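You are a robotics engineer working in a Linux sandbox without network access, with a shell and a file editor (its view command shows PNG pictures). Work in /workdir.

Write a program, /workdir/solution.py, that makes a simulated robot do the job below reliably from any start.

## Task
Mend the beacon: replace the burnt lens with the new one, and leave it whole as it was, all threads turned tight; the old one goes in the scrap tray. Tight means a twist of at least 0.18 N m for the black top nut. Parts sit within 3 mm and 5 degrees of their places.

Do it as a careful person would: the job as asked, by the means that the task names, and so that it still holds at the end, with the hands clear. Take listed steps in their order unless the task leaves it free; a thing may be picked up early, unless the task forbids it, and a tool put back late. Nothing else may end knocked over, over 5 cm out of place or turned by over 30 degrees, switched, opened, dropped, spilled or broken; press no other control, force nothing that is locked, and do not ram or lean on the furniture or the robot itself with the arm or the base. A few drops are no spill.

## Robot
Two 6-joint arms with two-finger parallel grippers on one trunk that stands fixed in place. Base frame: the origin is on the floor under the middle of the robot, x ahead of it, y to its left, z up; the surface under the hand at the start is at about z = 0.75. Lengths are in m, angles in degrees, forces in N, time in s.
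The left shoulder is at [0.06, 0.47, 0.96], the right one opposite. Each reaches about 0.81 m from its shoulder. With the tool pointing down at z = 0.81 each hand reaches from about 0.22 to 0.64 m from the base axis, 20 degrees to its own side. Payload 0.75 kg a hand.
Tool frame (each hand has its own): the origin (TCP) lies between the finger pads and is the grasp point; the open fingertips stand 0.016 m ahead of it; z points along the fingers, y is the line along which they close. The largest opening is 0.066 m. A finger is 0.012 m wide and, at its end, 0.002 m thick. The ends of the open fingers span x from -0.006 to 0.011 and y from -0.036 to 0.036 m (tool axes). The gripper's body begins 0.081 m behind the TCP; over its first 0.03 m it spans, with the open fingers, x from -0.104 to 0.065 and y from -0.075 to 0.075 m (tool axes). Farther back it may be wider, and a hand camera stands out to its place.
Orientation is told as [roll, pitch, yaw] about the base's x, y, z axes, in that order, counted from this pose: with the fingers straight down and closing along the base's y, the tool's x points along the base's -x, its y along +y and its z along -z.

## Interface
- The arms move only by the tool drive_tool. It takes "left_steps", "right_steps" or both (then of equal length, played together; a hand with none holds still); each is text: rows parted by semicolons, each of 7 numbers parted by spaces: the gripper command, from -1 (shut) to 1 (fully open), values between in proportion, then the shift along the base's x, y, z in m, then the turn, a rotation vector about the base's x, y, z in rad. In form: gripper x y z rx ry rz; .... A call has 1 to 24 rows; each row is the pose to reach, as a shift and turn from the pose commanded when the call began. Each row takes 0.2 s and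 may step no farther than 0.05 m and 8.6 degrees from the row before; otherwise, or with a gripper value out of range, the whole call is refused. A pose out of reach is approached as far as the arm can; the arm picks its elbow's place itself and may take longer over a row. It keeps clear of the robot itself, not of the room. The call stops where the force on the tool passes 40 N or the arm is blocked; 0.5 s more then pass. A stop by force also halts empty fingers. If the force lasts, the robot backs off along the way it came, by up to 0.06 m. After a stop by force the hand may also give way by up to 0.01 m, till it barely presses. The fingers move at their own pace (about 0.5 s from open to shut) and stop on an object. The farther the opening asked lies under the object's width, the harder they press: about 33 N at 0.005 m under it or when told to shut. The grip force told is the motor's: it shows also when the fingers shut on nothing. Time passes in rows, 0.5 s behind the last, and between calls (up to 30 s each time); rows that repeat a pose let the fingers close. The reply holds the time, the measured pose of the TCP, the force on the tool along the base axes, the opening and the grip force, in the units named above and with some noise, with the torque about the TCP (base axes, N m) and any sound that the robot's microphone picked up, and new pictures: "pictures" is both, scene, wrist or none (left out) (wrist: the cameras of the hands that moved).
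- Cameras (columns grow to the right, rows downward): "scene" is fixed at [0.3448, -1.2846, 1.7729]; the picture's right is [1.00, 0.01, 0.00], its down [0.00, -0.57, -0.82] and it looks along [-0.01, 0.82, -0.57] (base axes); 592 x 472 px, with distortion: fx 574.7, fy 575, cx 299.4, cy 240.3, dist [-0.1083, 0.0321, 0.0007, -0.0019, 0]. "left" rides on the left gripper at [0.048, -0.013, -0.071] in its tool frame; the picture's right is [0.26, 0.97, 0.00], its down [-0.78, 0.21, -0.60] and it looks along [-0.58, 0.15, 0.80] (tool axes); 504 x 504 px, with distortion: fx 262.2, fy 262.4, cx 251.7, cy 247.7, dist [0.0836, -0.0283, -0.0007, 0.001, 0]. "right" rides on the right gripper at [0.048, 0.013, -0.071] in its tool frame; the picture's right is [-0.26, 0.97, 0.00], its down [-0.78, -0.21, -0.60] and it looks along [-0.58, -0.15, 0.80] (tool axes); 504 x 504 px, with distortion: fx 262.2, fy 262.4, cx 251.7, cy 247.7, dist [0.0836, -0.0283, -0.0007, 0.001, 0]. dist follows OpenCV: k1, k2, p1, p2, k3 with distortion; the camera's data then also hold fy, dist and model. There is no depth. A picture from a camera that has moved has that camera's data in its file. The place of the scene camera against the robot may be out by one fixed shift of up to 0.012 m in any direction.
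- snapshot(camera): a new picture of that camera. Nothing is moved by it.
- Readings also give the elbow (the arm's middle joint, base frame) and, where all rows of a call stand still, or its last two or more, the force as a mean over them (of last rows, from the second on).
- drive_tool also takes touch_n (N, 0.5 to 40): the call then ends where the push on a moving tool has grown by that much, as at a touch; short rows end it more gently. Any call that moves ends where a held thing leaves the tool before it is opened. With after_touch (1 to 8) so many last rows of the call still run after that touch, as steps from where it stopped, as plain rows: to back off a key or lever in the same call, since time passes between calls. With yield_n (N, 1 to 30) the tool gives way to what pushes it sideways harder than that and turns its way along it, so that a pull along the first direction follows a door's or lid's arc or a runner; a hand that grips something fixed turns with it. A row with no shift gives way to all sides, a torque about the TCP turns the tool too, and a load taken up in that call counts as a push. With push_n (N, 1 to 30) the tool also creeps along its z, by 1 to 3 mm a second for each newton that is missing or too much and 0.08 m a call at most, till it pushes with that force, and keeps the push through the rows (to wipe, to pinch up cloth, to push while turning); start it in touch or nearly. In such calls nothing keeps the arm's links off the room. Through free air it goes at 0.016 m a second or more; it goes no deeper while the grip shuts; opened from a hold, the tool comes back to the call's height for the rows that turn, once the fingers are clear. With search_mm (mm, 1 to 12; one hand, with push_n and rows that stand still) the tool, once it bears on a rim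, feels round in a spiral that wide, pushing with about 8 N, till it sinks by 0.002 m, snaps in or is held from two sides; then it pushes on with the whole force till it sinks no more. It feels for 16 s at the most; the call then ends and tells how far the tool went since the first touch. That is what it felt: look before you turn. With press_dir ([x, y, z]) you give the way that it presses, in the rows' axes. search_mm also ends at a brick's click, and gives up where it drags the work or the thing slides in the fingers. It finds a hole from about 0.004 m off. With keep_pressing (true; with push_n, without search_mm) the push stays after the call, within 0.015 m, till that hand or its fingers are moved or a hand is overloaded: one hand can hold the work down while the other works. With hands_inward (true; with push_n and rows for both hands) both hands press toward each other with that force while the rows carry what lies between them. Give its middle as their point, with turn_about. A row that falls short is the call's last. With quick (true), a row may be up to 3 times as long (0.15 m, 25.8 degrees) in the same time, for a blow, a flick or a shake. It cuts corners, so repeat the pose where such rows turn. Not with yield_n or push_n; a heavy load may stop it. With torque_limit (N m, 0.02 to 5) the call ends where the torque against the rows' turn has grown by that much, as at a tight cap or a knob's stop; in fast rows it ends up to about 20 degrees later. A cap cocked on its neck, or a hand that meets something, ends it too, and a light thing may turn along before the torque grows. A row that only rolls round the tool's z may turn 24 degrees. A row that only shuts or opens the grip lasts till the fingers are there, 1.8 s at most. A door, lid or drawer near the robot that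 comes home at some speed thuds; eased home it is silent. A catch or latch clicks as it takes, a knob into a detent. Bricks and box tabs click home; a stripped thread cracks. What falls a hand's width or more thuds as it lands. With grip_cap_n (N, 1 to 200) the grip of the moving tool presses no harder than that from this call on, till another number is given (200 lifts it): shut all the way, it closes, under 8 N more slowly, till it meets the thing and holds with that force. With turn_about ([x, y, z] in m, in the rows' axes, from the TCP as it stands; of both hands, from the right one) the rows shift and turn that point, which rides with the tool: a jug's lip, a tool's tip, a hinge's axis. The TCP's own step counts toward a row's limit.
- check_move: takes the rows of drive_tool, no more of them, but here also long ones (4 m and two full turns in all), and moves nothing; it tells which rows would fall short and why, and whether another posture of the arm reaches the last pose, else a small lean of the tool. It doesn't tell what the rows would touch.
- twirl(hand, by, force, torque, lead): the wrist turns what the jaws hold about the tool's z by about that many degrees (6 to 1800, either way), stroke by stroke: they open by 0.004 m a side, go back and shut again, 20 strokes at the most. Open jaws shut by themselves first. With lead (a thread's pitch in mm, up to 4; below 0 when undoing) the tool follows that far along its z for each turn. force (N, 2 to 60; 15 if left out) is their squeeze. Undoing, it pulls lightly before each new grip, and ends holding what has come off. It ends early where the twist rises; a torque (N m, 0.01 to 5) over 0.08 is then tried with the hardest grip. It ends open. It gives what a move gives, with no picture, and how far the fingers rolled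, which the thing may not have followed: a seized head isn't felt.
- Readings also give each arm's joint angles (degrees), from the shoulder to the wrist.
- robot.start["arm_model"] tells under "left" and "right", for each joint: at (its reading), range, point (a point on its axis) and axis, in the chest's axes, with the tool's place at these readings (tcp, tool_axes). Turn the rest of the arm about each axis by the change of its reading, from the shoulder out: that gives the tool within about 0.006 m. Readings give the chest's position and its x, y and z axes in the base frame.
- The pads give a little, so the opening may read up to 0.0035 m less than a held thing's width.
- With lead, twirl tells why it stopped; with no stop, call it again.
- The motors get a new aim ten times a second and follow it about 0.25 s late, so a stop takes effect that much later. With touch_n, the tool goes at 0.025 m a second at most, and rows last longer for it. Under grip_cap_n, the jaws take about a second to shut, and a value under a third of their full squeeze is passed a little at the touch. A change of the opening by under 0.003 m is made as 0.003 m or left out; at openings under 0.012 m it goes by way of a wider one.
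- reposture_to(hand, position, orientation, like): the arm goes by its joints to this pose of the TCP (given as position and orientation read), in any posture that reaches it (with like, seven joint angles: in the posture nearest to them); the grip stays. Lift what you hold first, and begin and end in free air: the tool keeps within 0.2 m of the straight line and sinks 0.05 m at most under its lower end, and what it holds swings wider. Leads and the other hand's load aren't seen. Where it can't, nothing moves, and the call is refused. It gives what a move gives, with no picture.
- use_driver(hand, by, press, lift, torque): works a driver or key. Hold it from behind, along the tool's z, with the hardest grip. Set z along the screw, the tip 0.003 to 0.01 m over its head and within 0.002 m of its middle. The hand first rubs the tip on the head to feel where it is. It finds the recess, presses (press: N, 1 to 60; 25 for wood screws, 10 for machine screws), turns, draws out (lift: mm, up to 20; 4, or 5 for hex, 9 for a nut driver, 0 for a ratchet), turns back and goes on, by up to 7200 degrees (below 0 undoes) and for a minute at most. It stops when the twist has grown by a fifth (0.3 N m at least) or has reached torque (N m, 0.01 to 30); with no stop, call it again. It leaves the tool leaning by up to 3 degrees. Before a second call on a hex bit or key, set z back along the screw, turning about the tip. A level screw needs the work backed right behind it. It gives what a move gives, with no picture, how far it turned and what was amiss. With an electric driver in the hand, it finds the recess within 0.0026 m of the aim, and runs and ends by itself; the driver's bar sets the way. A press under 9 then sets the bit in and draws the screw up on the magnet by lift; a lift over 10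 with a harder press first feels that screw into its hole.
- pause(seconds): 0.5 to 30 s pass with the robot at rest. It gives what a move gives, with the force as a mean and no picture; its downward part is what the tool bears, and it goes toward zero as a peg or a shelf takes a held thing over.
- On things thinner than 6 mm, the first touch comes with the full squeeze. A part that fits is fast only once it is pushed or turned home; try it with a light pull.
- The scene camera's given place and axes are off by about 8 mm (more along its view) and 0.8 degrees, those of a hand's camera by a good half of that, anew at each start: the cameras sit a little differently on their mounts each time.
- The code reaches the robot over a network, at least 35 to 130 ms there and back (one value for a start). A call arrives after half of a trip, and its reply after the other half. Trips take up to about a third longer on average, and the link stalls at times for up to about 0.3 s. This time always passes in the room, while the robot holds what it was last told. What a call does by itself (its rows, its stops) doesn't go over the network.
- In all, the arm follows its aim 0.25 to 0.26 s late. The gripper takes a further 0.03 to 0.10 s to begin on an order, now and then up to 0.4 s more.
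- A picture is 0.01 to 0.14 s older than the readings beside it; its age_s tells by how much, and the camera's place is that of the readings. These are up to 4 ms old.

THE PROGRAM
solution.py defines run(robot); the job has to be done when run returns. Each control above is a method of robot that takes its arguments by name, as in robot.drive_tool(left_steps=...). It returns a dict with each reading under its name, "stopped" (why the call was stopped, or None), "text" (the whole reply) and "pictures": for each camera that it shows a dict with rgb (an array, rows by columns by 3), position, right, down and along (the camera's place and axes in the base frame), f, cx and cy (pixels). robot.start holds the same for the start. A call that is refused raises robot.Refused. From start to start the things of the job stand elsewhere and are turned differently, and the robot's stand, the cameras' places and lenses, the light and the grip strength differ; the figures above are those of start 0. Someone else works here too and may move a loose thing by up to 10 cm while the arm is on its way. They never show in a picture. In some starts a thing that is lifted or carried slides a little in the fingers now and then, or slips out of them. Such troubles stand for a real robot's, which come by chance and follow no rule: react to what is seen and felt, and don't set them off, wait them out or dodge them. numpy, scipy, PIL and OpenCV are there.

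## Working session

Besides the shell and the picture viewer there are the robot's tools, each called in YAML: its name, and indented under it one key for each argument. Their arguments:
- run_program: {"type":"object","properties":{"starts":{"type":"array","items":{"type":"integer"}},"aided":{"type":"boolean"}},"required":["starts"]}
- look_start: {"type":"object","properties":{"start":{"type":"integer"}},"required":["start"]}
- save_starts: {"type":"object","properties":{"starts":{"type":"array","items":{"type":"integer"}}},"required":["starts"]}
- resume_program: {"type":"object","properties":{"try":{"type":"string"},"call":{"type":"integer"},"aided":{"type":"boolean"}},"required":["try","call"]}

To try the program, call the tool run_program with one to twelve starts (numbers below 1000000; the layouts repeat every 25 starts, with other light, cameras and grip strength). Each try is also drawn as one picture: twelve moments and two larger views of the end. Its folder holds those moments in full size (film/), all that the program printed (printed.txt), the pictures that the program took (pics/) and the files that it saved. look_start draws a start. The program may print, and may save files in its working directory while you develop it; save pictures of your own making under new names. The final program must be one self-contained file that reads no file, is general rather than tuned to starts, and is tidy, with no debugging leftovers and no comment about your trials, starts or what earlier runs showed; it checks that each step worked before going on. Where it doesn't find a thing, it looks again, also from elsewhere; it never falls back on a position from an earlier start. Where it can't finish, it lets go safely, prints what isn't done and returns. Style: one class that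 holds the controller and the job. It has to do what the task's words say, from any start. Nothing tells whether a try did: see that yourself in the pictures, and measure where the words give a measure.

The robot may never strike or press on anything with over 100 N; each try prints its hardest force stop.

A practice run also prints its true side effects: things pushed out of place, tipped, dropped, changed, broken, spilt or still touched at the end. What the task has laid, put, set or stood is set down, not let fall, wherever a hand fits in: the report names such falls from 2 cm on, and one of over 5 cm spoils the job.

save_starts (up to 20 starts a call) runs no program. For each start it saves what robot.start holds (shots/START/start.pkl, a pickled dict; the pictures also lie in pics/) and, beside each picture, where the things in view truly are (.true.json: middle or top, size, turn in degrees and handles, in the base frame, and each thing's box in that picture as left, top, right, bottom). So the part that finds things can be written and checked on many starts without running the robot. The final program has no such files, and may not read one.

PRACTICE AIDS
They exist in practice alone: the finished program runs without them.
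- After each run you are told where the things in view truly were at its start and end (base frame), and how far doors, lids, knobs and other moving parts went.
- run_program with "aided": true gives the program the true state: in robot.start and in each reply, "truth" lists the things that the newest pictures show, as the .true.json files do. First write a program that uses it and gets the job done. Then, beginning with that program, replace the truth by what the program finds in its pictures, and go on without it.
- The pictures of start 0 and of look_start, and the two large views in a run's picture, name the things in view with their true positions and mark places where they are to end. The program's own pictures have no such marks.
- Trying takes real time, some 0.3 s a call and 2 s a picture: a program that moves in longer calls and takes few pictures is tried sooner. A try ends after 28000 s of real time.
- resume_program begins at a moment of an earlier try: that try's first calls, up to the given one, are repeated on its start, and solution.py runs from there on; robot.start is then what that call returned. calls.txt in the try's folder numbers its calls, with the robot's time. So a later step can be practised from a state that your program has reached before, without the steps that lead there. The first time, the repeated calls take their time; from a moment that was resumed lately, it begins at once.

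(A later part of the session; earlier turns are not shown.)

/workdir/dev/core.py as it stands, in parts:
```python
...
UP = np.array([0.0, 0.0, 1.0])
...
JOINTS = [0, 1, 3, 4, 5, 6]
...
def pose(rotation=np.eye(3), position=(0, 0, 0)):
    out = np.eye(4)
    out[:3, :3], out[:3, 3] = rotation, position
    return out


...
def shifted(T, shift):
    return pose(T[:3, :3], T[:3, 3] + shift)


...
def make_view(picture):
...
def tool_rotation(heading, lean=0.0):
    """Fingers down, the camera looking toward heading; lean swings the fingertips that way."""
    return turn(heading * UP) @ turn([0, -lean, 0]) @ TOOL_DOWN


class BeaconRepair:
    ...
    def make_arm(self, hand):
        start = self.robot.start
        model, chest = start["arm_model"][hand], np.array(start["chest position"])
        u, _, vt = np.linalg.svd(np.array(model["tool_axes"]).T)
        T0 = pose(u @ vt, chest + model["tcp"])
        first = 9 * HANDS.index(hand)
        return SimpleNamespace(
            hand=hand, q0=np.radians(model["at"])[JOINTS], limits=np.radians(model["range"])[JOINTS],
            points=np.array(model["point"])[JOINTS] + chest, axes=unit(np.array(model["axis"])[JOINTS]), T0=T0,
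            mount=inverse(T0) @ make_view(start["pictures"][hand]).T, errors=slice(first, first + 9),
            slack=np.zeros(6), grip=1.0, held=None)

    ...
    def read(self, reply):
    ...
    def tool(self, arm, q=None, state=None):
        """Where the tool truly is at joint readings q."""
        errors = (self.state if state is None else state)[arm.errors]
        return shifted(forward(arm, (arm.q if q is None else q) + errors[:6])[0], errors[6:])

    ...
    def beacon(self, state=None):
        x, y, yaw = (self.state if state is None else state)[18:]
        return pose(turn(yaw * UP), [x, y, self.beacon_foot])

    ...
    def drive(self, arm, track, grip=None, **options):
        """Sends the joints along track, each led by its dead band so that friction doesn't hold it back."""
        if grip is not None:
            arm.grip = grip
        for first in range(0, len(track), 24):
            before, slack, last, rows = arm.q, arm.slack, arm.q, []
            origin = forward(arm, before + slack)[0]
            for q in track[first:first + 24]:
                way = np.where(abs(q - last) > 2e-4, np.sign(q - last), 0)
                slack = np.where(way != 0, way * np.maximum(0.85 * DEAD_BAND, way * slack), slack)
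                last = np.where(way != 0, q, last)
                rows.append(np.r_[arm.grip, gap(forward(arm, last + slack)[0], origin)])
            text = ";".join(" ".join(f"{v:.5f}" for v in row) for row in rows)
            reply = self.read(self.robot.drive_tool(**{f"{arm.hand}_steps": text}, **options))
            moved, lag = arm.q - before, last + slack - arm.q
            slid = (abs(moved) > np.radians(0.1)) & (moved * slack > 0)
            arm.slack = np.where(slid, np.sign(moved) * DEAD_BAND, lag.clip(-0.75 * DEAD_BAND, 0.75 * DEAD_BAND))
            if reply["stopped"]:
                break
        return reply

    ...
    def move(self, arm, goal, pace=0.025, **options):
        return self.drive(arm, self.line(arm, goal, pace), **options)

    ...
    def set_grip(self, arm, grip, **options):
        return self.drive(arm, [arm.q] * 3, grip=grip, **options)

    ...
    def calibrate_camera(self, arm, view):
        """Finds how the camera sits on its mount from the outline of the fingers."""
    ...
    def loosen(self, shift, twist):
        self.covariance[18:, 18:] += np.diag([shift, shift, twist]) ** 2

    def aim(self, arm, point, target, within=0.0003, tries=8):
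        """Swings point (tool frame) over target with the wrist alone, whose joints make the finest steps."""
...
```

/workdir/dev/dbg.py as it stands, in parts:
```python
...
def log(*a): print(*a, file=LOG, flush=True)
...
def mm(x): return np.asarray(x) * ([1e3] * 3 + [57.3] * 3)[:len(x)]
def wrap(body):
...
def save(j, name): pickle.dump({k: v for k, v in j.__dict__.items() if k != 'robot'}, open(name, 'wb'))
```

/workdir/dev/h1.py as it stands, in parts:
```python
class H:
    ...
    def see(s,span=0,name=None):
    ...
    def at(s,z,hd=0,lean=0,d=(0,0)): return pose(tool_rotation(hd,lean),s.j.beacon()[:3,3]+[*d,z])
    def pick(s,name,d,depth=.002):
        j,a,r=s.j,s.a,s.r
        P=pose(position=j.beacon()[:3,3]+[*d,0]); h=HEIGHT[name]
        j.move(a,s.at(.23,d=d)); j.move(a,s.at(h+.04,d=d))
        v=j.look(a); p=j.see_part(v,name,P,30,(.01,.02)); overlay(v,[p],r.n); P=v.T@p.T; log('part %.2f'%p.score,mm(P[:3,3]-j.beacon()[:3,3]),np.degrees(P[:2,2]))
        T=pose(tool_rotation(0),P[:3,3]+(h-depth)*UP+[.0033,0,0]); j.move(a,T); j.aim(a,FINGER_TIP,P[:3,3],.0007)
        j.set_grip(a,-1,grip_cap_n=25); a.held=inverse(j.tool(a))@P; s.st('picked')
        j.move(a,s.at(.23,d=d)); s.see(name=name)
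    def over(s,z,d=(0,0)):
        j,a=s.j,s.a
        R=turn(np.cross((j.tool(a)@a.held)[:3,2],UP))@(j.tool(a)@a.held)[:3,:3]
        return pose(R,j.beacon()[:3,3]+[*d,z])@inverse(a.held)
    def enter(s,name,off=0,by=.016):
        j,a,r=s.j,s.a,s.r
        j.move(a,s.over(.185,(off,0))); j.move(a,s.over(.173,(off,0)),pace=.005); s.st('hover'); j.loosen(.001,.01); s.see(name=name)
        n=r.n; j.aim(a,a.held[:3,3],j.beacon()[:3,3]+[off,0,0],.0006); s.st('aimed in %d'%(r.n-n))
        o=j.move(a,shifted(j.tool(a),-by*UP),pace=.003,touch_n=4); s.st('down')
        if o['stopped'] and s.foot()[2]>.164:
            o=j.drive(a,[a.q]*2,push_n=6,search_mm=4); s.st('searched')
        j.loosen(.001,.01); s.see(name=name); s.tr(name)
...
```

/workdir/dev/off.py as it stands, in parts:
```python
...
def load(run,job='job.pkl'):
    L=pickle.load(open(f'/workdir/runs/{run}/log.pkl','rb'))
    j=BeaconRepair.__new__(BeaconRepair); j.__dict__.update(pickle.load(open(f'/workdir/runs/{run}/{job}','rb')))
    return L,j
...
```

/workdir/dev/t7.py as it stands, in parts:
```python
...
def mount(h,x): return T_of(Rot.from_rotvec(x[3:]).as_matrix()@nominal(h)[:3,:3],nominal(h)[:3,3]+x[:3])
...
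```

```bash
cd /workdir && sed -i 's/the force on the tool changed by as much.*got/TOUCH/' runs/011_start9/dev.txt; cat runs/011_start9/dev.txt | sed 's/array//g' | cut -c1-200; ls runs/011_start9
```

```text
   #1 pause {'seconds': 0.5} []
   2 ('held 0.97', ([  0.70,   0.92,  28.74]), ([ 0.17,  0.48])) score 0.93 [-0.10  0.19  0.37  0.50  0.11  0.03] [  4.36  -2.79 196.67]
hover 4 foot [ -1.72   0.30 172.67] tilt [-0.39 -0.11] w 0.0478 F [ 0.40  0.30  0.50]
   5 ('held 0.97', ([  0.76,   0.91,  28.72]), ([ 0.06,  0.49])) score 0.92 [-0.00  0.02  0.20  0.03  0.01  0.00] [ -1.70   0.26 172.90]
aimed in 3 8 foot [ -0.28  -0.18 170.10] tilt [-0.58 -0.20] w 0.0478 F [ 0.50 -1.40  0.10]
down 9 foot [ -0.10  -0.09 155.29] tilt [-0.81  0.07] w 0.0478 F [ 0.40 -0.70  1.00]
   10 ('held 0.97', ([  0.79,   0.90,  28.71]), ([ 0.03,  0.53])) score 0.95 [ 0.00 -0.02  0.07 -0.07 -0.00 -0.01] [  0.23  -0.01 155.38]
   T [('eacon base', [0.288, 0.11, 0.833], -66.0, 0), ('red lens', [0.289, 0.109, 0.921], -69.0, 0)]
low 11 foot [  0.52   0.62  74.71] tilt [-0.14 -0.19] w 0.0478 F [-0.40 -0.30  1.00]
   #12 drive_tool {'touch_n': 4} ["stopped in row 6 (left hand): TOUCH"]
seated 12 foot [  0.59   0.44  69.07] tilt [-0.26  0.01] w 0.0478 F [-0.40 -0.30  3.40]
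   15  score 0.93 [-0.40  0.09  0.12  0.18  0.52  0.07] 
   T [('eacon base', [0.288, 0.11, 0.833], -66.0, 0), ('red lens', [0.289, 0.111, 0.834], -69.0, 0)]
part 0.99 [44.80 91.94 -0.68] [-1.13 -0.17]
picked 21 foot [44.80 91.94 -0.68] tilt [-1.13 -0.17] w 0.049 F [-1.80  1.20  1.50]
   23 ('held 0.97', ([  4.68,   1.11,  29.61]), ([ 0.73, -0.15])) score 0.94 [-0.68  0.23 -0.11  0.19  1.05 -0.22] [  40.60   90.12  199.74]
hover 25 foot [   1.56    0.44  172.94] tilt [-0.27  0.27] w 0.049 F [-0.30 -0.10  0.40]
   26 ('held 1.00', ([  5.09,   0.85,  29.37]), ([ 0.17,  0.31])) score 0.95 [-0.25  0.17 -0.53  0.18  0.39  0.06] [  1.54  -0.84 172.64]
aimed in 1 27 foot [   0.17    0.06  172.27] tilt [ 0.68  0.68] w 0.049 F [ 0.60 -0.20  1.20]
down 28 foot [  0.37  -0.22 157.43] tilt [ 0.85  0.47] w 0.049 F [-0.60 -0.30  0.60]
   29 ('held 1.00', ([  5.10,   0.81,  29.37]), ([ 0.14,  0.41])) score 0.97 [-0.17  0.13 -0.08  0.20  0.30  0.04] [  0.18  -1.12 157.34]
   T [('eacon base', [0.288, 0.11, 0.833], -66.0, 0), ('new lens', [0.29, 0.11, 0.923], -85.0, 1)]
low 30 foot [ -0.94   0.09 104.53] tilt [ 0.14  0.45] w 0.049 F [ 0.10 -1.10  1.10]
   #31 drive_tool {'touch_n': 4} ["stopped in row 6 (left hand): TOUCH"]
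seated 31 foot [ -1.22  -0.03 100.43] tilt [ 0.04  0.53] w 0.049 F [-0.90  0.10  3.60]
   34  score 0.97 [-0.40 -0.42  0.34 -0.37  0.41  0.09] 
   T [('eacon base', [0.288, 0.11, 0.833], -66.0, 0), ('new lens', [0.288, 0.111, 0.866], -85.0, 0)]
part 0.97 [ 129.52   19.24    1.59] [-0.58  0.27]
picked 40 foot [ 129.52   19.24    1.59] tilt [-0.58  0.27] w 0.0474 F [-1.20  0.50  1.60]
   42 ('held 0.98', ([  3.42,   1.12,  23.85]), ([ 0.41, -0.87])) score 1.00 [-0.54  0.10 -0.03 -0.01 -0.02 -0.17] [ 125.94   23.90  201.06]
hover 44 foot [   0.08    2.76  173.12] tilt [-0.21  0.03] w 0.0474 F [ 0.50  0.00  0.50]
   45 ('held 1.00', ([  3.50,   1.06,  23.86]), ([ 0.26, -0.76])) score 0.97 [-0.32 -0.30  0.15 -0.34  0.39  0.11] [   1.07    2.35  173.26]
aimed in 2 47 foot [  0.38  -0.24 171.39] tilt [-0.01  0.80] w 0.0474 F [-0.30  0.30  0.30]
   #48 drive_tool {'touch_n': 4} ["stopped in row 6 (left hand): TOUCH"]
down 48 foot [  0.72  -1.17 167.22] tilt [-0.01  1.10] w 0.0474 F [-1.20  0.00 -0.90]
   #49 drive_tool {'push_n': 6, 'search_mm': 4} ['the left tool went since the first touch: [-0.0005, 0.0004, -0.0235]', 'stopped in row 2 (left hand): it sank and bears again, or is held from two sid
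searched 49 foot [  0.27  -1.08 133.69] tilt [-0.02  1.25] w 0.0474 F [ 1.70 -0.70  3.20]
   50 ('held 0.88', ([  3.42,   1.01,  23.89]), ([ 0.68,  0.95])) score 0.95 [-0.01  0.27  0.21  0.99 -0.06 -0.02] [ -1.72  -1.28 133.87]
   T [('eacon base', [0.288, 0.11, 0.833], -66.0, 0), ('te sounder', [0.289, 0.11, 0.895], -72.0, 1)]
   #51 drive_tool {'touch_n': 4} ["stopped in row 4 (left hand): TOUCH"]
seated 51 foot [  0.35  -0.73 133.75] tilt [-0.65  3.17] w 0.0474 F [ 0.40  0.20  1.10]
   54  score 0.96 [ 0.12  0.06 -0.58  0.02 -0.09 -0.04] 
   T [('eacon base', [0.288, 0.11, 0.833], -66.0, 0), ('te sounder', [0.289, 0.11, 0.894], -72.0, 0)]
part 0.96 [119.99 -67.85   0.11] [ 1.06  1.81]
picked 61 foot [119.99 -67.85   0.11] tilt [ 1.06  1.81] w 0.0262 F [ 0.70  0.00  1.60]
   #62 drive_tool {} ['heard: thud', 'stopped in row 13 (left hand): the held thing left the tool; the commanded pose is now the measured one']
   63 ('held 0.00', ([  1.42,   3.26,  25.99]), ([-0.83,  0.64])) score 1.00 [ 0.29  0.56 -0.15  1.39  0.67 -0.12] [122.86 -64.14 201.80]
hover 67 foot [   1.27    0.54  173.72] tilt [ 0.01  0.29] w 0.0 F [ 0.10  0.20  0.90]
   68 ('held 0.24', ([-3.54, -1.30, 33.59]), ([-0.67,  1.15])) score 0.97 [ 0.06  0.11 -0.79  0.08 -0.08 -0.01] [  6.06  -3.67 165.34]
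aimed in 4 72 foot [ -0.07  -0.29 163.93] tilt [ 1.34  0.01] w 0.0 F [-0.40  0.30  0.00]
down 73 foot [  0.64  -1.06 149.49] tilt [ 1.10  0.30] w 0.0 F [-0.20 -0.80  2.20]
   74 ('held 0.00', ([-9.72,  1.01, 40.53]), ([ 0.08,  0.59])) score 0.96 [ 0.02  0.07  0.03  0.08 -0.05 -0.02] [   6.48    1.65  142.58]
   T [('eacon base', [0.288, 0.11, 0.833], -66.0, 0), ('ck top nut', [0.415, 0.052, 0.761], 105.0, 0)]
hover 77 foot [   2.17    0.93  173.24] tilt [ 0.01  0.15] w 0.0 F [-0.80  0.40  0.30]
   78 ('held 0.00', ([-13.86,  -1.79,  50.37]), ([-0.50,  1.87])) score 0.97 [ 0.04  0.04 -0.64  0.01 -0.05 -0.02] [  6.01  -1.61 162.72]
aimed in 5 83 foot [   0.93    0.41  160.29] tilt [ 1.89  0.82] w 0.0 F [-0.20  1.10  0.20]
down 84 foot [  2.08  -0.99 146.30] tilt [ 1.66  1.10] w 0.0 F [-0.10 -0.30  0.50]
   85 ('held 0.00', ([-15.16,   0.91,  49.15]), ([ 0.17,  0.95])) score 0.97 [ 0.04 -0.03  0.20  0.03 -0.04 -0.02] [   3.03    1.45  147.73]
   T [('eacon base', [0.288, 0.11, 0.833], -66.0, 0), ('ck top nut', [0.415, 0.052, 0.761], 105.0, 0)]
hover 88 foot [   2.85    0.87  173.67] tilt [-0.33 -0.13] w 0.0 F [-0.30 -0.30  0.80]
   89 ('held 0.00', ([-18.67,  -2.42,  60.43]), ([-0.83,  2.32])) score 0.97 [ 0.13  0.02 -0.60 -0.06 -0.11 -0.04] [  6.70  -2.00 161.72]
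aimed in 3 92 foot [   2.06    0.45  159.45] tilt [ 1.87  0.66] w 0.0 F [-1.20  1.80  1.30]
down 93 foot [  2.87  -1.65 145.78] tilt [ 1.83  1.45] w 0.0 F [ 1.20 -0.40  1.10]
   94 ('held 0.00', ([-14.72,   0.85,  48.39]), ([ 0.17,  0.96])) score 0.97 [ 0.08 -0.08 -0.34 -0.11 -0.08 -0.00] [ -0.89   1.44 157.59]
   T [('eacon base', [0.288, 0.11, 0.833], -66.0, 0), ('ck top nut', [0.415, 0.052, 0.761], 105.0, 0)]
hover 97 foot [   3.95    1.41  171.91] tilt [-0.33 -0.11] w 0.0 F [ 0.50 -1.00  0.80]
   98 ('held 0.00', ([-13.22,   2.82,  48.99]), ([-0.43,  0.34])) score 0.97 [ 0.07  0.07 -1.02 -0.04 -0.08 -0.05] [   2.46    3.94  170.28]
aimed in 5 103 foot [   2.84    0.48  169.47] tilt [ 0.27  0.26] w 0.0 F [-0.70  0.10 -0.20]
down 104 foot [   3.42    0.01  156.33] tilt [ 0.04  0.65] w 0.0 F [-0.30 -1.20  1.30]
   105 ('held 0.00', ([-13.22,   2.82,  48.99]), ([-0.43,  0.34])) score 0.98 [ 0.03  0.01 -0.17 -0.03 -0.00  0.01] [  3.80  -0.20 156.15]
   T [('eacon base', [0.288, 0.11, 0.833], -66.0, 0), ('ck top nut', [0.415, 0.052, 0.761], 105.0, 0)]
calls 107
calls.txt
dev.txt
film
film.png
job.pkl
job_65.pkl
log.pkl
ov
pics
printed.txt
solution.py
```

```bash
cd /workdir && python - <<'E'
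import pickle
L=pickle.load(open('runs/011_start9/log.pkl','rb'))
for i in range(57,64):
    n,k,o=L[i]
    print(i,n,len(k.get('left_steps','').split(';')),o.get('t'),o.get('left_position'),o.get('left_orientation'),o.get('left_width'),o.get('left_finger_force'),o.get('left_contact_force'),[(t['centre'],t['yaw'],t['tilt']) for t in o.get('truth',[]) if 'nut' in t['name']])
print(L[62][2]['text']); print(L[62][2].keys())
L=pickle.load(open('runs/009_start9/log.pkl','rb'))
for i in (9,16):
    n,k,o=L[i]
    print(i,n,o.get('t'),o.get('left_position'),o.get('left_orientation'),o.get('left_width'),o.get('left_finger_force'),[(t['centre'],t['yaw'],t['tilt']) for t in o.get('truth',[]) if 'nut' in t['name']])
E
```

```text
57 snapshot 1 None None None None None None [([0.411, 0.049, 0.761], 117.0, 0)]
58 drive_tool 3 681.0 [0.4123, 0.0467, 0.7794] [1.6, -2.0, 0.3] 0.0655 0.1 [-1.8, 3.2, 1.9] [([0.411, 0.049, 0.761], 117.0, 0)]
59 drive_tool 1 681.9 [0.4132, 0.046, 0.7789] [1.5, -2.3, 0.2] 0.0655 0.0 [-2.3, 4.4, 1.0] [([0.411, 0.049, 0.761], 117.0, 0)]
60 drive_tool 1 682.7 [0.4136, 0.0468, 0.7789] [1.7, -2.4, 0.1] 0.0655 0.1 [-1.0, 1.7, 1.1] [([0.411, 0.049, 0.761], 117.0, 0)]
61 drive_tool 3 684.9 [0.4134, 0.0473, 0.7788] [2.1, -2.6, 0.0] 0.0262 24.5 [0.7, 0.0, 1.6] [([0.411, 0.049, 0.761], 117.0, 0)]
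62 drive_tool 13 688.7 [0.418, 0.0526, 0.9779] [2.1, -1.6, 2.1] 0.0 24.1 [-3.1, 3.0, -1.6] [([0.415, 0.052, 0.761], 105.0, 0)]
63 snapshot 1 None None None None None None [([0.415, 0.052, 0.761], 105.0, 0)]
t: 688.7
left_position: [0.418, 0.0526, 0.9779]
left_orientation: [2.1, -1.6, 2.1]
left_contact_force: [-3.1, 3.0, -1.6]
left_torque: [-0.01, -0.04, 0.0]
left_width: 0.0
left_finger_force: 24.1
left_joint angles: [50.3, 45.8, 0.0, 34.3, -2.5, 100.6, 51.9]
left_elbow: [0.2242, 0.2731, 1.126]
right_position: [0.3284, -0.2699, 1.0439]
right_orientation: [-0.6, 0.8, -0.5]
right_contact_force: [-0.4, 0.3, -0.1]
right_torque: [0.0, 0.02, 0.01]
right_width: 0.066
right_finger_force: 0.0
right_joint angles: [36.7, -3.9, 0.0, 97.7, 0.0, 87.3, 37.2]
right_elbow: [0.091, -0.447, 1.2631]
left joints allow a turn about the tool's z of: [220.0, -120.0]
chest position: [-0.0001, 0.0, 0.9598]
chest axes: [[1.0, 0.0, 0.0], [0.0, 1.0, 0.0], [0.0, 0.0, 1.0]]
heard: thud
stopped in row 13 (left hand): the held thing left the tool; the commanded pose is now the measured one
dict_keys(['stopped', 'text', 't', 'left_position', 'left_orientation', 'left_contact_force', 'left_torque', 'left_width', 'left_finger_force', 'left_joint angles', 'left_elbow', 'right_position', 'right_orientation', 'right_contact_force', 'right_torque', 'right_width', 'right_finger_force', 'right_joint angles', 'right_elbow', "left joints allow a turn about the tool's z of", 'chest position', 'chest axes', 'heard', 'stopped in row 13 (left hand)', 'truth', 'pictures'])
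9 drive_tool 347.1 [0.2913, 0.1082, 0.9422] [1.7, -1.6, -3.4] 0.0264 18.4 [([0.288, 0.11, 0.923], 117.0, 1)]
16 drive_tool 359.6 [0.4115, 0.0468, 0.7797] [2.0, -2.0, -3.5] 0.0264 18.2 [([0.411, 0.049, 0.761], 117.0, 1)]
```

```bash
cd /workdir && cat > dev/e9.py <<'E'
RESUME='/workdir/runs/011_start9/job.pkl'
def body(r,j):
    h=H(r,j); a=h.a
    j.set_grip(a,1); j.move(a,h.at(.23)); h.see()
    h.pick('nut',(.125,-.064),-.005); j.move(a,h.over(.19)); j.set_grip(a,-1); save(j,f'job_{r.n}.pkl')
    if a.width<.02: return
    for off in (0,.001,.002,.003):
        h.enter('nut',off); j.move(a,shifted(j.tool(a),.015*UP),pace=.005)
    h.enter('nut'); j.set_grip(a,-1)
run=wrap(body)
E
cat dev/core.py dev/dbg.py dev/h1.py dev/e9.py > solution.py
cat > dev/sh.sh <<'E'
#!/bin/sh
# show the newest run's log
d=${1:-$(ls -d /workdir/runs/* | tail -1)}; echo $d
sed 's/the force on the tool changed by as much.*got/TOUCH/; s/array//g; s/np.float64//g; s/; the commanded pose is now the measured one//' $d/dev.txt | cut -c1-${2:-200}
E
chmod +x dev/sh.sh
```

```text
(no output)
```

resume_program:
  try: "011_start9"
  call: 344
  aided: true

```text
start 9: the program ran to its end; ended at 768 s after 22 calls; force stops 1, the hardest at 40 N; side effects: none; picture: runs/012_start9/film.png
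truly, at the start (base frame, m): beacon base middle [0.289, 0.106, 0.833], turned -80.0 degrees; green lens middle [0.289, 0.106, 0.802], turned -80.0 degrees; new lens middle [0.33, 0.205, 0.766], turned -85.0 degrees; red lens middle [0.289, 0.106, 0.866], turned -80.0 degrees; white sounder middle [0.289, 0.106, 0.894], turned -80.0 degrees; black top nut middle [0.289, 0.106, 0.917], turned -80.0 degrees; burnt lens middle [0.289, 0.106, 0.834], turned -80.0 degrees; col scrap top [0.355, -0.117, 0.754], turned -83.0 degrees; scrap tray middle [0.355, -0.117, 0.764], turned -83.0 degrees; hard drive middle [0.542, -0.035, 0.76], turned -89.0 degrees; hard drive middle [0.543, -0.166, 0.76], turned -91.0 degrees; case screw middle [0.522, 0.323, 0.768], turned 10.0 degrees; steel parts dish middle [0.54, 0.335, 0.771], turned -90.0 degrees
truly, at the end (base frame, m): beacon base middle [0.288, 0.11, 0.833], turned -66.0 degrees; green lens middle [0.289, 0.11, 0.802], turned -67.0 degrees; new lens middle [0.288, 0.111, 0.866], turned -85.0 degrees; red lens middle [0.289, 0.11, 0.834], turned -69.0 degrees; white sounder middle [0.289, 0.11, 0.894], turned -72.0 degrees; black top nut middle [0.231, -0.031, 0.763], turned 19.0 degrees; burnt lens middle [0.397, -0.018, 0.766], turned -67.0 degrees; col scrap top [0.355, -0.117, 0.754], turned -83.0 degrees; scrap tray middle [0.355, -0.117, 0.764], turned -83.0 degrees; patch lead middle [0.553, 0.159, 0.753]; hard drive middle [0.542, -0.295, 0.76], turned -89.0 degrees; hard drive middle [0.542, -0.035, 0.76], turned -89.0 degrees; cross screwdriver middle [0.485, -0.455, 0.765], turned -86.0 degrees; case screw middle [0.522, 0.323, 0.768], turned 10.0 degrees; hard drive middle [0.543, -0.166, 0.76], turned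 -91.0 degrees; steel parts dish middle [0.54, 0.335, 0.771], turned -90.0 degrees
truly, parts that move: cable tester power switch slides from 0 (shut) to 12 (open) mm: 0 at the start, 0 to 0 on the way, 0 at the end; dock clone button slides from 0 (shut) to 2 (open) mm: -0 at the start, -0 to -0 on the way, -0 at the end
```

```bash
cd /workdir && dev/sh.sh
```

```text
/workdir/runs/012_start9
   #1 pause {'seconds': 0.5} []
   #2 drive_tool {} ['heard: thud']
   4  score 0.95 [-0.02  0.08 -1.20 -0.00 -0.05 -0.06] 
part 0.00 [114.74 -60.64 -19.22] [ 5.61 -0.62]
   #17 drive_tool {'grip_cap_n': 25} ['stops so far: 1, the hardest at 40 N', 'stopped in row 1 (left hand): the force on the tool passed its limit at 40 N (the readings are from after the stop)']
picked 17 foot [114.74 -60.64 -19.22] tilt [ 5.61 -0.62] w 0.0541 F [-1.00  0.20  4.40]
   #18 drive_tool {} ['stops so far: 1, the hardest at 40 N']
   19 ('held 0.06', ([ 5.21, -6.78, 24.26]), ([-4.72,  0.22])) score 0.95 [ 1.53  0.53  2.70  0.43  0.43 -0.05] [130.33 -81.95 215.14]
   #20 drive_tool {} ['stops so far: 1, the hardest at 40 N']
   #21 drive_tool {} ['stops so far: 1, the hardest at 40 N']
   #22 drive_tool {} ['stops so far: 1, the hardest at 40 N']
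calls 22
```

```bash
cd /workdir && cat > dev/e9.py <<'E'
RESUME='/workdir/runs/011_start9/job.pkl'
def body(r,j):
    h=H(r,j); a=h.a; a.held=pose(np.diag([-1,1,-1.]),[.003,.001,.028]); a.grip=-1
    j.move(a,shifted(j.tool(a),.2*UP)); 
    if a.width<.02: return
    h.see(name='nut'); j.move(a,h.over(.19)); j.set_grip(a,-1); save(j,f'job_{r.n}.pkl')
    for off in (0,.001,.002,.003):
        if a.width<.02: return
        h.enter('nut',off); j.move(a,shifted(j.tool(a),.015*UP),pace=.005)
    h.enter('nut'); j.set_grip(a,-1)
run=wrap(body)
E
cat dev/core.py dev/dbg.py dev/h1.py dev/e9.py > solution.py
```

```text
(no output)
```

resume_program:
  try: "011_start9"
  call: 298
  aided: true

```text
start 9: the program ran to its end; ended at 689 s after 2 calls; force stops 0; side effects: none; picture: runs/013_start9/film.png
truly, at the start (base frame, m): beacon base middle [0.289, 0.106, 0.833], turned -80.0 degrees; green lens middle [0.289, 0.106, 0.802], turned -80.0 degrees; new lens middle [0.33, 0.205, 0.766], turned -85.0 degrees; red lens middle [0.289, 0.106, 0.866], turned -80.0 degrees; white sounder middle [0.289, 0.106, 0.894], turned -80.0 degrees; black top nut middle [0.289, 0.106, 0.917], turned -80.0 degrees; burnt lens middle [0.289, 0.106, 0.834], turned -80.0 degrees; col scrap top [0.355, -0.117, 0.754], turned -83.0 degrees; scrap tray middle [0.355, -0.117, 0.764], turned -83.0 degrees; hard drive middle [0.542, -0.035, 0.76], turned -89.0 degrees; hard drive middle [0.543, -0.166, 0.76], turned -91.0 degrees; case screw middle [0.522, 0.323, 0.768], turned 10.0 degrees; steel parts dish middle [0.54, 0.335, 0.771], turned -90.0 degrees
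truly, at the end (base frame, m): beacon base middle [0.29, 0.109, 0.833], turned -68.0 degrees; green lens middle [0.29, 0.11, 0.802], turned -67.0 degrees; new lens middle [0.29, 0.109, 0.866], turned -86.0 degrees; red lens middle [0.29, 0.11, 0.834], turned -70.0 degrees; white sounder middle [0.409, 0.14, 0.762], turned -73.0 degrees; black top nut middle [0.411, 0.049, 0.761], turned 117.0 degrees; burnt lens middle [0.397, -0.017, 0.766], turned -67.0 degrees; col scrap top [0.355, -0.117, 0.754], turned -83.0 degrees; hard drive middle [0.542, -0.035, 0.76], turned -89.0 degrees; patch lead middle [0.553, 0.159, 0.753]; scrap tray middle [0.355, -0.117, 0.764], turned -83.0 degrees; right patch plug middle [0.618, 0.06, 0.757], turned -90.0 degrees; left patch plug middle [0.618, 0.16, 0.757], turned -90.0 degrees; hard drive middle [0.543, -0.166, 0.76], turned -91.0 degrees; hard drive middle [0.542, -0.295, 0.76], turned -89.0 degrees; case screw middle [0.522, 0.323, 0.768], turned 10.0 degrees
```

```bash
cd /workdir && dev/sh.sh
```

```text
/workdir/runs/013_start9
   #1 pause {'seconds': 0.5} []
calls 2
```

```bash
cd /workdir && cat > dev/e10.py <<'E'
def body(r,j):
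    h=H(r,j); a=h.a
    for hd,b in j.arms.items():
        f=j.calibrate_camera(b,make_view(r.start['pictures'][hd])); log(hd,f.score,b.mount[:3,3]*1e3)
    b={t['name']:t for t in r.start['truth']}['beacon base']; j.state[18:]=[*b['centre'][:2],np.radians(b['yaw'])]
    j.move(j.arms['right'],pose(tool_rotation(0),[.33,-.27,1.05]))
    j.move(a,h.at(.28)); h.see(40); j.move(a,h.at(.24,-.9,d=(.03,.03))); h.see(10); j.move(a,h.at(.21,.5,.2)); h.see(10)
    H0=-np.pi/2-.6
    j.move(a,h.at(.21,H0)); h.see()
    def roll(deg,step=8,**k):
        n=int(np.ceil(abs(deg)/step)); return j.drive(a,[a.q+np.r_[0,0,0,0,0,np.radians(deg)*(i+1)/n] for i in range(n)],**k)
    def rep(m,o):
        t={t['name']:t for t in r.truth.values()}; n=t['black top nut']; b=t['beacon base']
        log(m,r.n,'J6 %.1f'%np.degrees(a.q[5]),'tcp',mm(j.tool(a)[:3,3]-j.beacon()[:3,3]),'w',a.width,'F',a.force,'M',o['left_torque'],'g',o['left_finger_force'],'nut',n['centre'],n['yaw'],n['tilt'],'base',b['centre'][:2],b['yaw'])
    C=np.array([0,0,.006])
    j.move(a,h.at(.181,H0)); j.aim(a,C,j.beacon()[:3,3],.0005); h.see()
    log(j.robot.log[-2][2]['text'])
    for i in range(13):
        o=j.set_grip(a,-1,grip_cap_n=20); rep('shut',o)
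        if i==0:
            for k in range(6): rep('  step',roll(-2))
            rep('  turn',roll(-168))
        else: rep('  turn',roll(-180))
        if i>=11:
            rep('  pull',j.move(a,shifted(j.tool(a),.003*UP)))
            if i==12: break
        j.set_grip(a,0.2); roll(180)
        if i%3==2 or i==11: j.loosen(.002,.03); h.see(); j.move(a,pose(h.at(.181+i*.0005,H0)[:3,:3],h.at(.181+i*.0005)[:3,3])); j.aim(a,C,j.beacon()[:3,3],.0007)
    rep('lift',j.move(a,shifted(j.tool(a),.02*UP),pace=.005)); a.held=pose(np.diag([-1,1,-1.]),[0,0,.025]); j.stack.pop()
    j.move(a,h.at(.215,-.6)); h.see(name='nut'); j.set_grip(a,-1); save(j,f'job_{r.n}.pkl')
    for off in (0,.001,.002,.003):
        if a.width<.02: return
        h.enter('nut',off); j.move(a,shifted(j.tool(a),.015*UP),pace=.005)
    h.enter('nut'); j.set_grip(a,-1)
run=wrap(body)
E
cat dev/core.py dev/dbg.py dev/h1.py dev/e10.py > solution.py
```

```text
(no output)
```

run_program:
  starts: [2]
  aided: true

```text
start 2: the program ran to its end; ended at 85 s after 41 calls; force stops 0; side effects: col nut is still touched; picture: runs/014_start2/film.png
truly, at the start (base frame, m): beacon base middle [0.29, 0.099, 0.833], turned -65.0 degrees; green lens middle [0.29, 0.099, 0.802], turned -65.0 degrees; new lens middle [0.272, 0.286, 0.766], turned -74.0 degrees; red lens middle [0.29, 0.099, 0.866], turned -65.0 degrees; white sounder middle [0.29, 0.099, 0.894], turned -65.0 degrees; black top nut middle [0.29, 0.099, 0.917], turned -65.0 degrees; burnt lens middle [0.29, 0.099, 0.834], turned -65.0 degrees; col scrap top [0.257, -0.097, 0.754], turned -90.0 degrees; scrap tray middle [0.257, -0.097, 0.764], turned -90.0 degrees; hard drive middle [0.492, -0.035, 0.76],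 turned -89.0 degrees; hard drive middle [0.493, -0.166, 0.76], turned -91.0 degrees; patch lead middle [0.503, 0.159, 0.753]; right patch plug middle [0.568, 0.06, 0.757], turned -90.0 degrees; steel parts dish middle [0.49, 0.335, 0.771], turned -90.0 degrees
truly, at the end (base frame, m): beacon base middle [0.277, 0.094, 0.843], turned -96.0 degrees; green lens middle [0.278, 0.102, 0.813], turned -96.0 degrees; new lens middle [0.272, 0.286, 0.766], turned -74.0 degrees; red lens middle [0.277, 0.086, 0.875], turned -96.0 degrees; white sounder middle [0.276, 0.079, 0.902], turned -96.0 degrees; black top nut middle [0.275, 0.074, 0.924], turned -137.0 degrees; burnt lens middle [0.277, 0.094, 0.844], turned -96.0 degrees; col scrap top [0.257, -0.097, 0.754], turned -90.0 degrees; scrap tray middle [0.257, -0.097, 0.764], turned -90.0 degrees; patch lead middle [0.503, 0.159, 0.753]; hard drive middle [0.492, -0.035, 0.76], turned -89.0 degrees; right patch plug middle [0.568, 0.06, 0.757], turned -90.0 degrees; left patch plug middle [0.568, 0.16, 0.757], turned -90.0 degrees; case screw middle [0.472, 0.323, 0.768], turned 10.0 degrees; hard drive middle [0.492, -0.295, 0.76], turned -89.0 degrees; hard drive middle [0.493, -0.166, 0.76], turned -91.0 degrees
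truly, parts that move: dock clone button slides from 0 (shut) to 2 (open) mm: -0 at the start, -0 to -0 on the way, -0 at the end; label print button slides from 0 (shut) to 2 (open) mm: -0 at the start, -0 to -0 on the way, -0 at the end; dock test button slides from 0 (shut) to 2 (open) mm: -0 at the start, -0 to -0 on the way, -0 at the end
```

```bash
cd /workdir && dev/sh.sh | grep -v '^right\|^chest'
```

```text
/workdir/runs/014_start2
left 1.0 [ 47.34 -16.45 -70.87]
   4  score 0.97 [ 0.00  0.01 -0.00  0.01 -0.00 -0.00] 
   6  score 0.96 [ 0.08 -0.04  0.21  0.01 -0.04  0.01] 
   9  score 0.96 [-0.11 -0.00 -0.03  0.02 -0.00  0.09] 
   12  score 0.91 [-0.12  0.39  0.14  0.00 -0.01 -0.02] 
   20  score 0.87 [-0.12  0.64 -0.15  0.04  0.05  0.00] 
t: 39.8
left_position: [0.2894, 0.1031, 0.9308]
left_orientation: [-2.4, -2.5, -122.8]
left_contact_force: [0.0, 0.3, 1.5]
left_torque: [0.02, 0.04, -0.01]
left_width: 0.0661
left_finger_force: 0.1
left_joint angles: [56.5, 18.6, 0.0, 89.8, 3.4, 72.8, -67.5]
left_elbow: [0.1439, 0.3429, 1.225]
left joints allow a turn about the tool's z of: [100.0, -240.0]
shut 21 J6 -67.5 tcp [ -0.05   0.16 177.81] w 0.0263 F [-0.80  3.20  2.00] M [0.03, 0.04, -0.05] g 18.4 nut [0.29, 0.099, 0.917] -65.0 0 base [0.29, 0.099] -65.0
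  step 22 J6 -69.3 tcp [ -0.04   0.15 177.81] w 0.0263 F [-1.30  1.60  0.70] M [-0.17, -0.23, 0.17] g 18.7 nut [0.29, 0.099, 0.917] -67.0 0 base [0.29, 0.099] -65.0
  step 23 J6 -71.2 tcp [ -0.05   0.18 177.80] w 0.0263 F [-1.00  1.20  0.40] M [-0.16, -0.17, 0.16] g 19.1 nut [0.29, 0.099, 0.917] -68.0 0 base [0.29, 0.099] -65.0
  step 24 J6 -73.0 tcp [ -0.05   0.17 177.80] w 0.0263 F [-1.40  1.60  1.00] M [-0.12, -0.2, 0.18] g 18.4 nut [0.29, 0.099, 0.917] -70.0 0 base [0.29, 0.099] -65.0
  step 25 J6 -74.9 tcp [ -0.05   0.07 177.70] w 0.0263 F [-0.50  3.10  1.60] M [-0.09, -0.19, 0.18] g 18.8 nut [0.29, 0.099, 0.917] -72.0 0 base [0.29, 0.099] -65.0
  step 26 J6 -76.9 tcp [   0.04    0.07  177.70] w 0.0263 F [-1.20  2.80  0.60] M [-0.15, -0.19, 0.18] g 18.8 nut [0.29, 0.099, 0.917] -74.0 0 base [0.29, 0.099] -65.0
  step 27 J6 -79.0 tcp [   0.05    0.08  177.69] w 0.0263 F [-2.10  0.80  2.80] M [-0.06, -0.13, 0.19] g 18.8 nut [0.29, 0.099, 0.917] -76.0 0 base [0.29, 0.099] -65.0
  turn 28 J6 -174.7 tcp [ -1.66   1.97 177.15] w 0.026 F [-1.80  3.50  1.20] M [-0.04, 0.05, 0.24] g 17.3 nut [0.29, 0.099, 0.917] -104.0 0 base [0.29, 0.099] -65.0
shut 31 J6 5.4 tcp [ -1.46   1.10 175.74] w 0.0255 F [-2.00  4.30  1.80] M [0.01, 0.03, -0.03] g 18.2 nut [0.29, 0.099, 0.917] -104.0 0 base [0.29, 0.099] -65.0
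   #32 drive_tool {} ['stopped in row 15 (left hand): the held thing left the tool']
  turn 32 J6 -104.8 tcp [  15.23    5.03  178.73] w 0.0 F [ 4.80 -0.70 -3.10] M [0.04, 0.07, 0.05] g 26.4 nut [0.285, 0.097, 0.92] -108.0 3 base [0.289, 0.097] -69.0
shut 35 J6 75.4 tcp [   8.83    1.59  180.05] w 0.0274 F [-0.40 -0.20 -0.50] M [0.01, -0.06, 0.05] g 18.7 nut [0.293, 0.1, 0.918] -108.0 1 base [0.293, 0.099] -69.0
   #36 drive_tool {} ['stopped in row 14 (left hand): the held thing left the tool']
  turn 36 J6 -31.9 tcp [  0.39  -2.19 179.17] w 0.0 F [ 0.60 -1.70 -1.60] M [0.0, 0.04, -0.06] g 0.1 nut [0.282, 0.122, 0.919] -135.0 2 base [0.282, 0.119] -96.0
   39  score 0.18  
Traceback (most recent call last):
  File "solution.py", line 555, in run
    try: body(r, j)
         ~~~~^^^^^^
  File "solution.py", line 629, in body
    if i%3==2 or i==11: j.loosen(.002,.03); h.see(); j.move(a,pose(h.at(.181+i*.0005,H0)[:3,:3],h.at(.181+i*.0005)[:3,3])); j.aim(a,C,j.beacon()[:3,3],.0007)
                                                     ~~~~~~^^^^^^^^^^^^^^^^^^^^^^^^^^^^^^^^^^^^^^^^^^^^^^^^^^^^^^^^^^^^^^^
  File "solution.py", line 433, in move
    return self.drive(arm, self.line(arm, goal, pace), **options)
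           ~~~~~~~~~~^^^^^^^^^^^^^^^^^^^^^^^^^^^^^^^^^^^^^^^^^^^^
  File "solution.py", line 412, in drive
    reply = self.read(self.robot.drive_tool(**{f"{arm.hand}_steps": text}, **options))
                      ~~~~~~~~~~~~~~~~~~~~~^^^^^^^^^^^^^^^^^^^^^^^^^^^^^^^^^^^^^^^^^^
  File "solution.py", line 534, in f
    o = getattr(s.r, name)(**k); s.log.append((name, k, o))
Refused: row 1 steps farther than a row can; nothing moved

calls 41
```

```bash
cd /workdir && python - <<'E'
s=open('dev/e10.py').read()
s=s.replace("H0=-np.pi/2-.6","H0=-np.pi/2").replace("roll(-2)","roll(2)").replace("roll(-168)","roll(168)").replace("roll(-180)","roll(180)").replace("j.set_grip(a,0.2); roll(180)","j.set_grip(a,0.2); roll(-180)")
s=s.replace("        if i>=11:","        if a.width<.02: return\n        if i>=11:").replace("    log(j.robot.log[-2][2]['text'])\n","").replace("for k in range(6): rep('  step',roll(2))\n            rep('  turn',roll(168))","for k in range(6): rep('  step',roll(2 if k<2 else 14))\n            rep('  turn',roll(120))")
s=s.replace("j.move(a,h.at(.215,-.6)); h.see","j.move(a,h.at(.215,0)); h.see")
open('dev/e10.py','w').write(s)
s=open('dev/core.py').read()
s=s.replace("            for q in track[first:first + 24]:\n","            for q in np.clip(track[first:first + 24], *arm.limits.T):\n").replace('limits=np.radians(model["range"])[JOINTS],','limits=np.radians(np.add(model["range"], [2, -2]))[JOINTS],\n           ')
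open('dev/core.py','w').write(s)
import pickle; print(pickle.load(open('shots/2/start.pkl','rb'))['arm_model']['left']['range'])
E
cat dev/core.py dev/dbg.py dev/h1.py dev/e10.py > solution.py
```

```text
[[-175.0, 175.0], [-104.0, 70.0], [0.0, 0.0], [2.0, 178.0], [-175.0, 175.0], [-105.0, 126.0], [-175.0, 175.0]]
```

run_program:
  starts: [2]
  aided: true

```text
start 2: the program ran to its end; ended at 118 s after 47 calls; force stops 0; side effects: col nut is still touched; picture: runs/015_start2/film.png
truly, at the start (base frame, m): beacon base middle [0.29, 0.099, 0.833], turned -65.0 degrees; green lens middle [0.29, 0.099, 0.802], turned -65.0 degrees; new lens middle [0.272, 0.286, 0.766], turned -74.0 degrees; red lens middle [0.29, 0.099, 0.866], turned -65.0 degrees; white sounder middle [0.29, 0.099, 0.894], turned -65.0 degrees; black top nut middle [0.29, 0.099, 0.917], turned -65.0 degrees; burnt lens middle [0.29, 0.099, 0.834], turned -65.0 degrees; col scrap top [0.257, -0.097, 0.754], turned -90.0 degrees; scrap tray middle [0.257, -0.097, 0.764], turned -90.0 degrees; hard drive middle [0.492, -0.035, 0.76], turned -89.0 degrees; hard drive middle [0.493, -0.166, 0.76], turned -91.0 degrees; patch lead middle [0.503, 0.159, 0.753]; right patch plug middle [0.568, 0.06, 0.757], turned -90.0 degrees; steel parts dish middle [0.49, 0.335, 0.771], turned -90.0 degrees
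truly, at the end (base frame, m): beacon base middle [0.292, 0.119, 0.833], turned -17.0 degrees; green lens middle [0.291, 0.12, 0.802], turned -14.0 degrees; new lens middle [0.272, 0.286, 0.766], turned -74.0 degrees; red lens middle [0.292, 0.12, 0.866], turned 10.0 degrees; white sounder middle [0.292, 0.119, 0.894], turned 3.0 degrees; black top nut middle [0.292, 0.119, 0.918], turned -167.0 degrees; burnt lens middle [0.292, 0.12, 0.834], turned -3.0 degrees; col scrap top [0.257, -0.097, 0.754], turned -90.0 degrees; patch lead middle [0.503, 0.159, 0.753]; scrap tray middle [0.257, -0.097, 0.764], turned -90.0 degrees; hard drive middle [0.492, -0.035, 0.76], turned -89.0 degrees; right patch plug middle [0.568, 0.06, 0.757], turned -90.0 degrees; left patch plug middle [0.568, 0.16, 0.757], turned -90.0 degrees; hard drive middle [0.492, -0.295, 0.76], turned -89.0 degrees; steel parts dish middle [0.49, 0.335, 0.771], turned -90.0 degrees; hard drive middle [0.493, -0.166, 0.76], turned -91.0 degrees
truly, parts that move: dock clone button slides from 0 (shut) to 2 (open) mm: -0 at the start, -0 to -0 on the way, -0 at the end; label print button slides from 0 (shut) to 2 (open) mm: -0 at the start, -0 to -0 on the way, -0 at the end; dock test button slides from 0 (shut) to 2 (open) mm: -0 at the start, -0 to -0 on the way, -0 at the end
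```

```bash
cd /workdir && dev/sh.sh | grep -v '^right\|^chest'
```

```text
/workdir/runs/015_start2
left 1.0 [ 47.34 -16.45 -70.87]
   4  score 0.96 [ 0.00  0.01 -0.00  0.01 -0.00 -0.00] 
   6  score 0.98 [ 0.09  0.05  0.17  0.04 -0.04  0.09] 
   9  score 0.95 [-0.14 -0.07 -0.11 -0.05  0.00 -0.01] 
   12  score 0.94 [-0.13  0.42 -0.22  0.05  0.09  0.04] 
   14  score 0.89 [ 0.18  0.39 -0.12 -0.01 -0.03  0.10] 
shut 15 J6 -33.1 tcp [ -0.22   0.32 179.88] w 0.0263 F [ 0.10 -0.50  6.40] M [0.13, 0.1, -0.04] g 18.6 nut [0.29, 0.099, 0.917] -65.0 0 base [0.29, 0.099] -65.0
  step 16 J6 -31.8 tcp [ -0.22   0.32 179.88] w 0.0263 F [ 0.50 -0.10  6.00] M [-0.03, 0.13, -0.14] g 18.7 nut [0.29, 0.099, 0.917] -63.0 0 base [0.29, 0.099] -65.0
  step 17 J6 -29.4 tcp [ -0.32   0.30 179.89] w 0.0263 F [ 0.20 -0.10  5.80] M [0.09, 0.16, -0.12] g 18.1 nut [0.29, 0.099, 0.917] -61.0 0 base [0.29, 0.099] -65.0
  step 18 J6 -15.2 tcp [ -0.32   0.29 179.80] w 0.0263 F [ 0.90  0.60  6.50] M [-0.05, 0.19, -0.09] g 18.6 nut [0.29, 0.099, 0.917] -47.0 0 base [0.29, 0.099] -65.0
  step 19 J6 -0.6 tcp [ -0.50   0.10 179.72] w 0.0263 F [ 0.50  0.10  6.60] M [0.02, 0.18, -0.05] g 18.1 nut [0.29, 0.099, 0.917] -33.0 0 base [0.29, 0.099] -65.0
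  step 20 J6 13.1 tcp [ -0.52   0.09 179.73] w 0.0263 F [ 1.30 -0.30  6.30] M [-0.06, 0.16, -0.08] g 18.5 nut [0.29, 0.099, 0.917] -20.0 0 base [0.29, 0.099] -65.0
  step 21 J6 27.5 tcp [ -0.69  -0.00 179.74] w 0.0263 F [ 2.60 -1.30  4.70] M [-0.08, 0.18, -0.09] g 18.3 nut [0.29, 0.099, 0.917] -6.0 0 base [0.29, 0.099] -65.0
  turn 22 J6 148.0 tcp [ -0.31  -0.76 179.85] w 0.0263 F [ 0.80 -1.00  2.10] M [-0.09, 0.06, -0.08] g 18.1 nut [0.289, 0.099, 0.917] 113.0 0 base [0.29, 0.099] -65.0
shut 25 J6 -31.4 tcp [   0.08    4.14  176.07] w 0.0252 F [-0.20  1.50  1.30] M [0.09, 0.05, 0.04] g 19.4 nut [0.29, 0.099, 0.917] 115.0 0 base [0.29, 0.099] -65.0
  turn 26 J6 148.7 tcp [ -2.41  -0.64 176.61] w 0.0249 F [ 1.50 -0.30  0.50] M [-0.1, 0.15, -0.09] g 18.4 nut [0.287, 0.105, 0.92] -67.0 2 base [0.289, 0.102] -64.0
shut 29 J6 -30.7 tcp [   0.41    2.03  174.53] w 0.0255 F [ 0.80  0.80  0.40] M [-0.01, 0.14, 0.02] g 18.9 nut [0.29, 0.1, 0.918] -66.0 0 base [0.29, 0.1] -64.0
  turn 30 J6 148.6 tcp [-11.91  -3.04 175.49] w 0.0246 F [-4.20  4.30 -0.70] M [-0.46, 0.45, -0.23] g 18.7 nut [0.278, 0.104, 0.919] 96.0 0 base [0.277, 0.105] -47.0
   33  score 0.12  
shut 38 J6 -33.4 tcp [ -0.43   1.17 187.11] w 0.0266 F [-4.90 -1.40  0.40] M [-0.11, 0.2, 0.06] g 18.1 nut [0.289, 0.11, 0.922] -37.0 4 base [0.283, 0.108] -48.0
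  turn 39 J6 144.9 tcp [  10.71   13.71  190.93] w 0.0258 F [-3.40  6.60  9.30] M [0.22, 0.25, -0.08] g 19.1 nut [0.3, 0.104, 0.924] 142.0 6 base [0.297, 0.112] -18.0
shut 42 J6 -34.9 tcp [   6.98    8.41  189.61] w 0.0255 F [-5.40  3.30 -0.10] M [-0.04, 0.11, 0.07] g 18.5 nut [0.296, 0.12, 0.918] -1.0 1 base [0.295, 0.12] -19.0
  turn 43 J6 144.5 tcp [  13.23   14.19  196.97] w 0.0241 F [-4.00  6.40  8.00] M [0.03, 0.16, -0.1] g 19.0 nut [0.301, 0.102, 0.925] 175.0 7 base [0.297, 0.11] -17.0
shut 46 J6 -35.1 tcp [   7.62    8.16  189.25] w 0.0263 F [-5.60  2.70 -0.50] M [-0.01, 0.1, 0.02] g 19.4 nut [0.295, 0.118, 0.919] 144.0 1 base [0.294, 0.119] -17.0
   #47 drive_tool {} ['stopped in row 15 (left hand): the held thing left the tool']
  turn 47 J6 80.8 tcp [  15.36    8.40  194.89] w 0.0 F [ 1.30 -5.40  4.70] M [-0.04, 0.04, 0.05] g 1.3 nut [0.292, 0.119, 0.918] -167.0 0 base [0.292, 0.119] -17.0
calls 47
```

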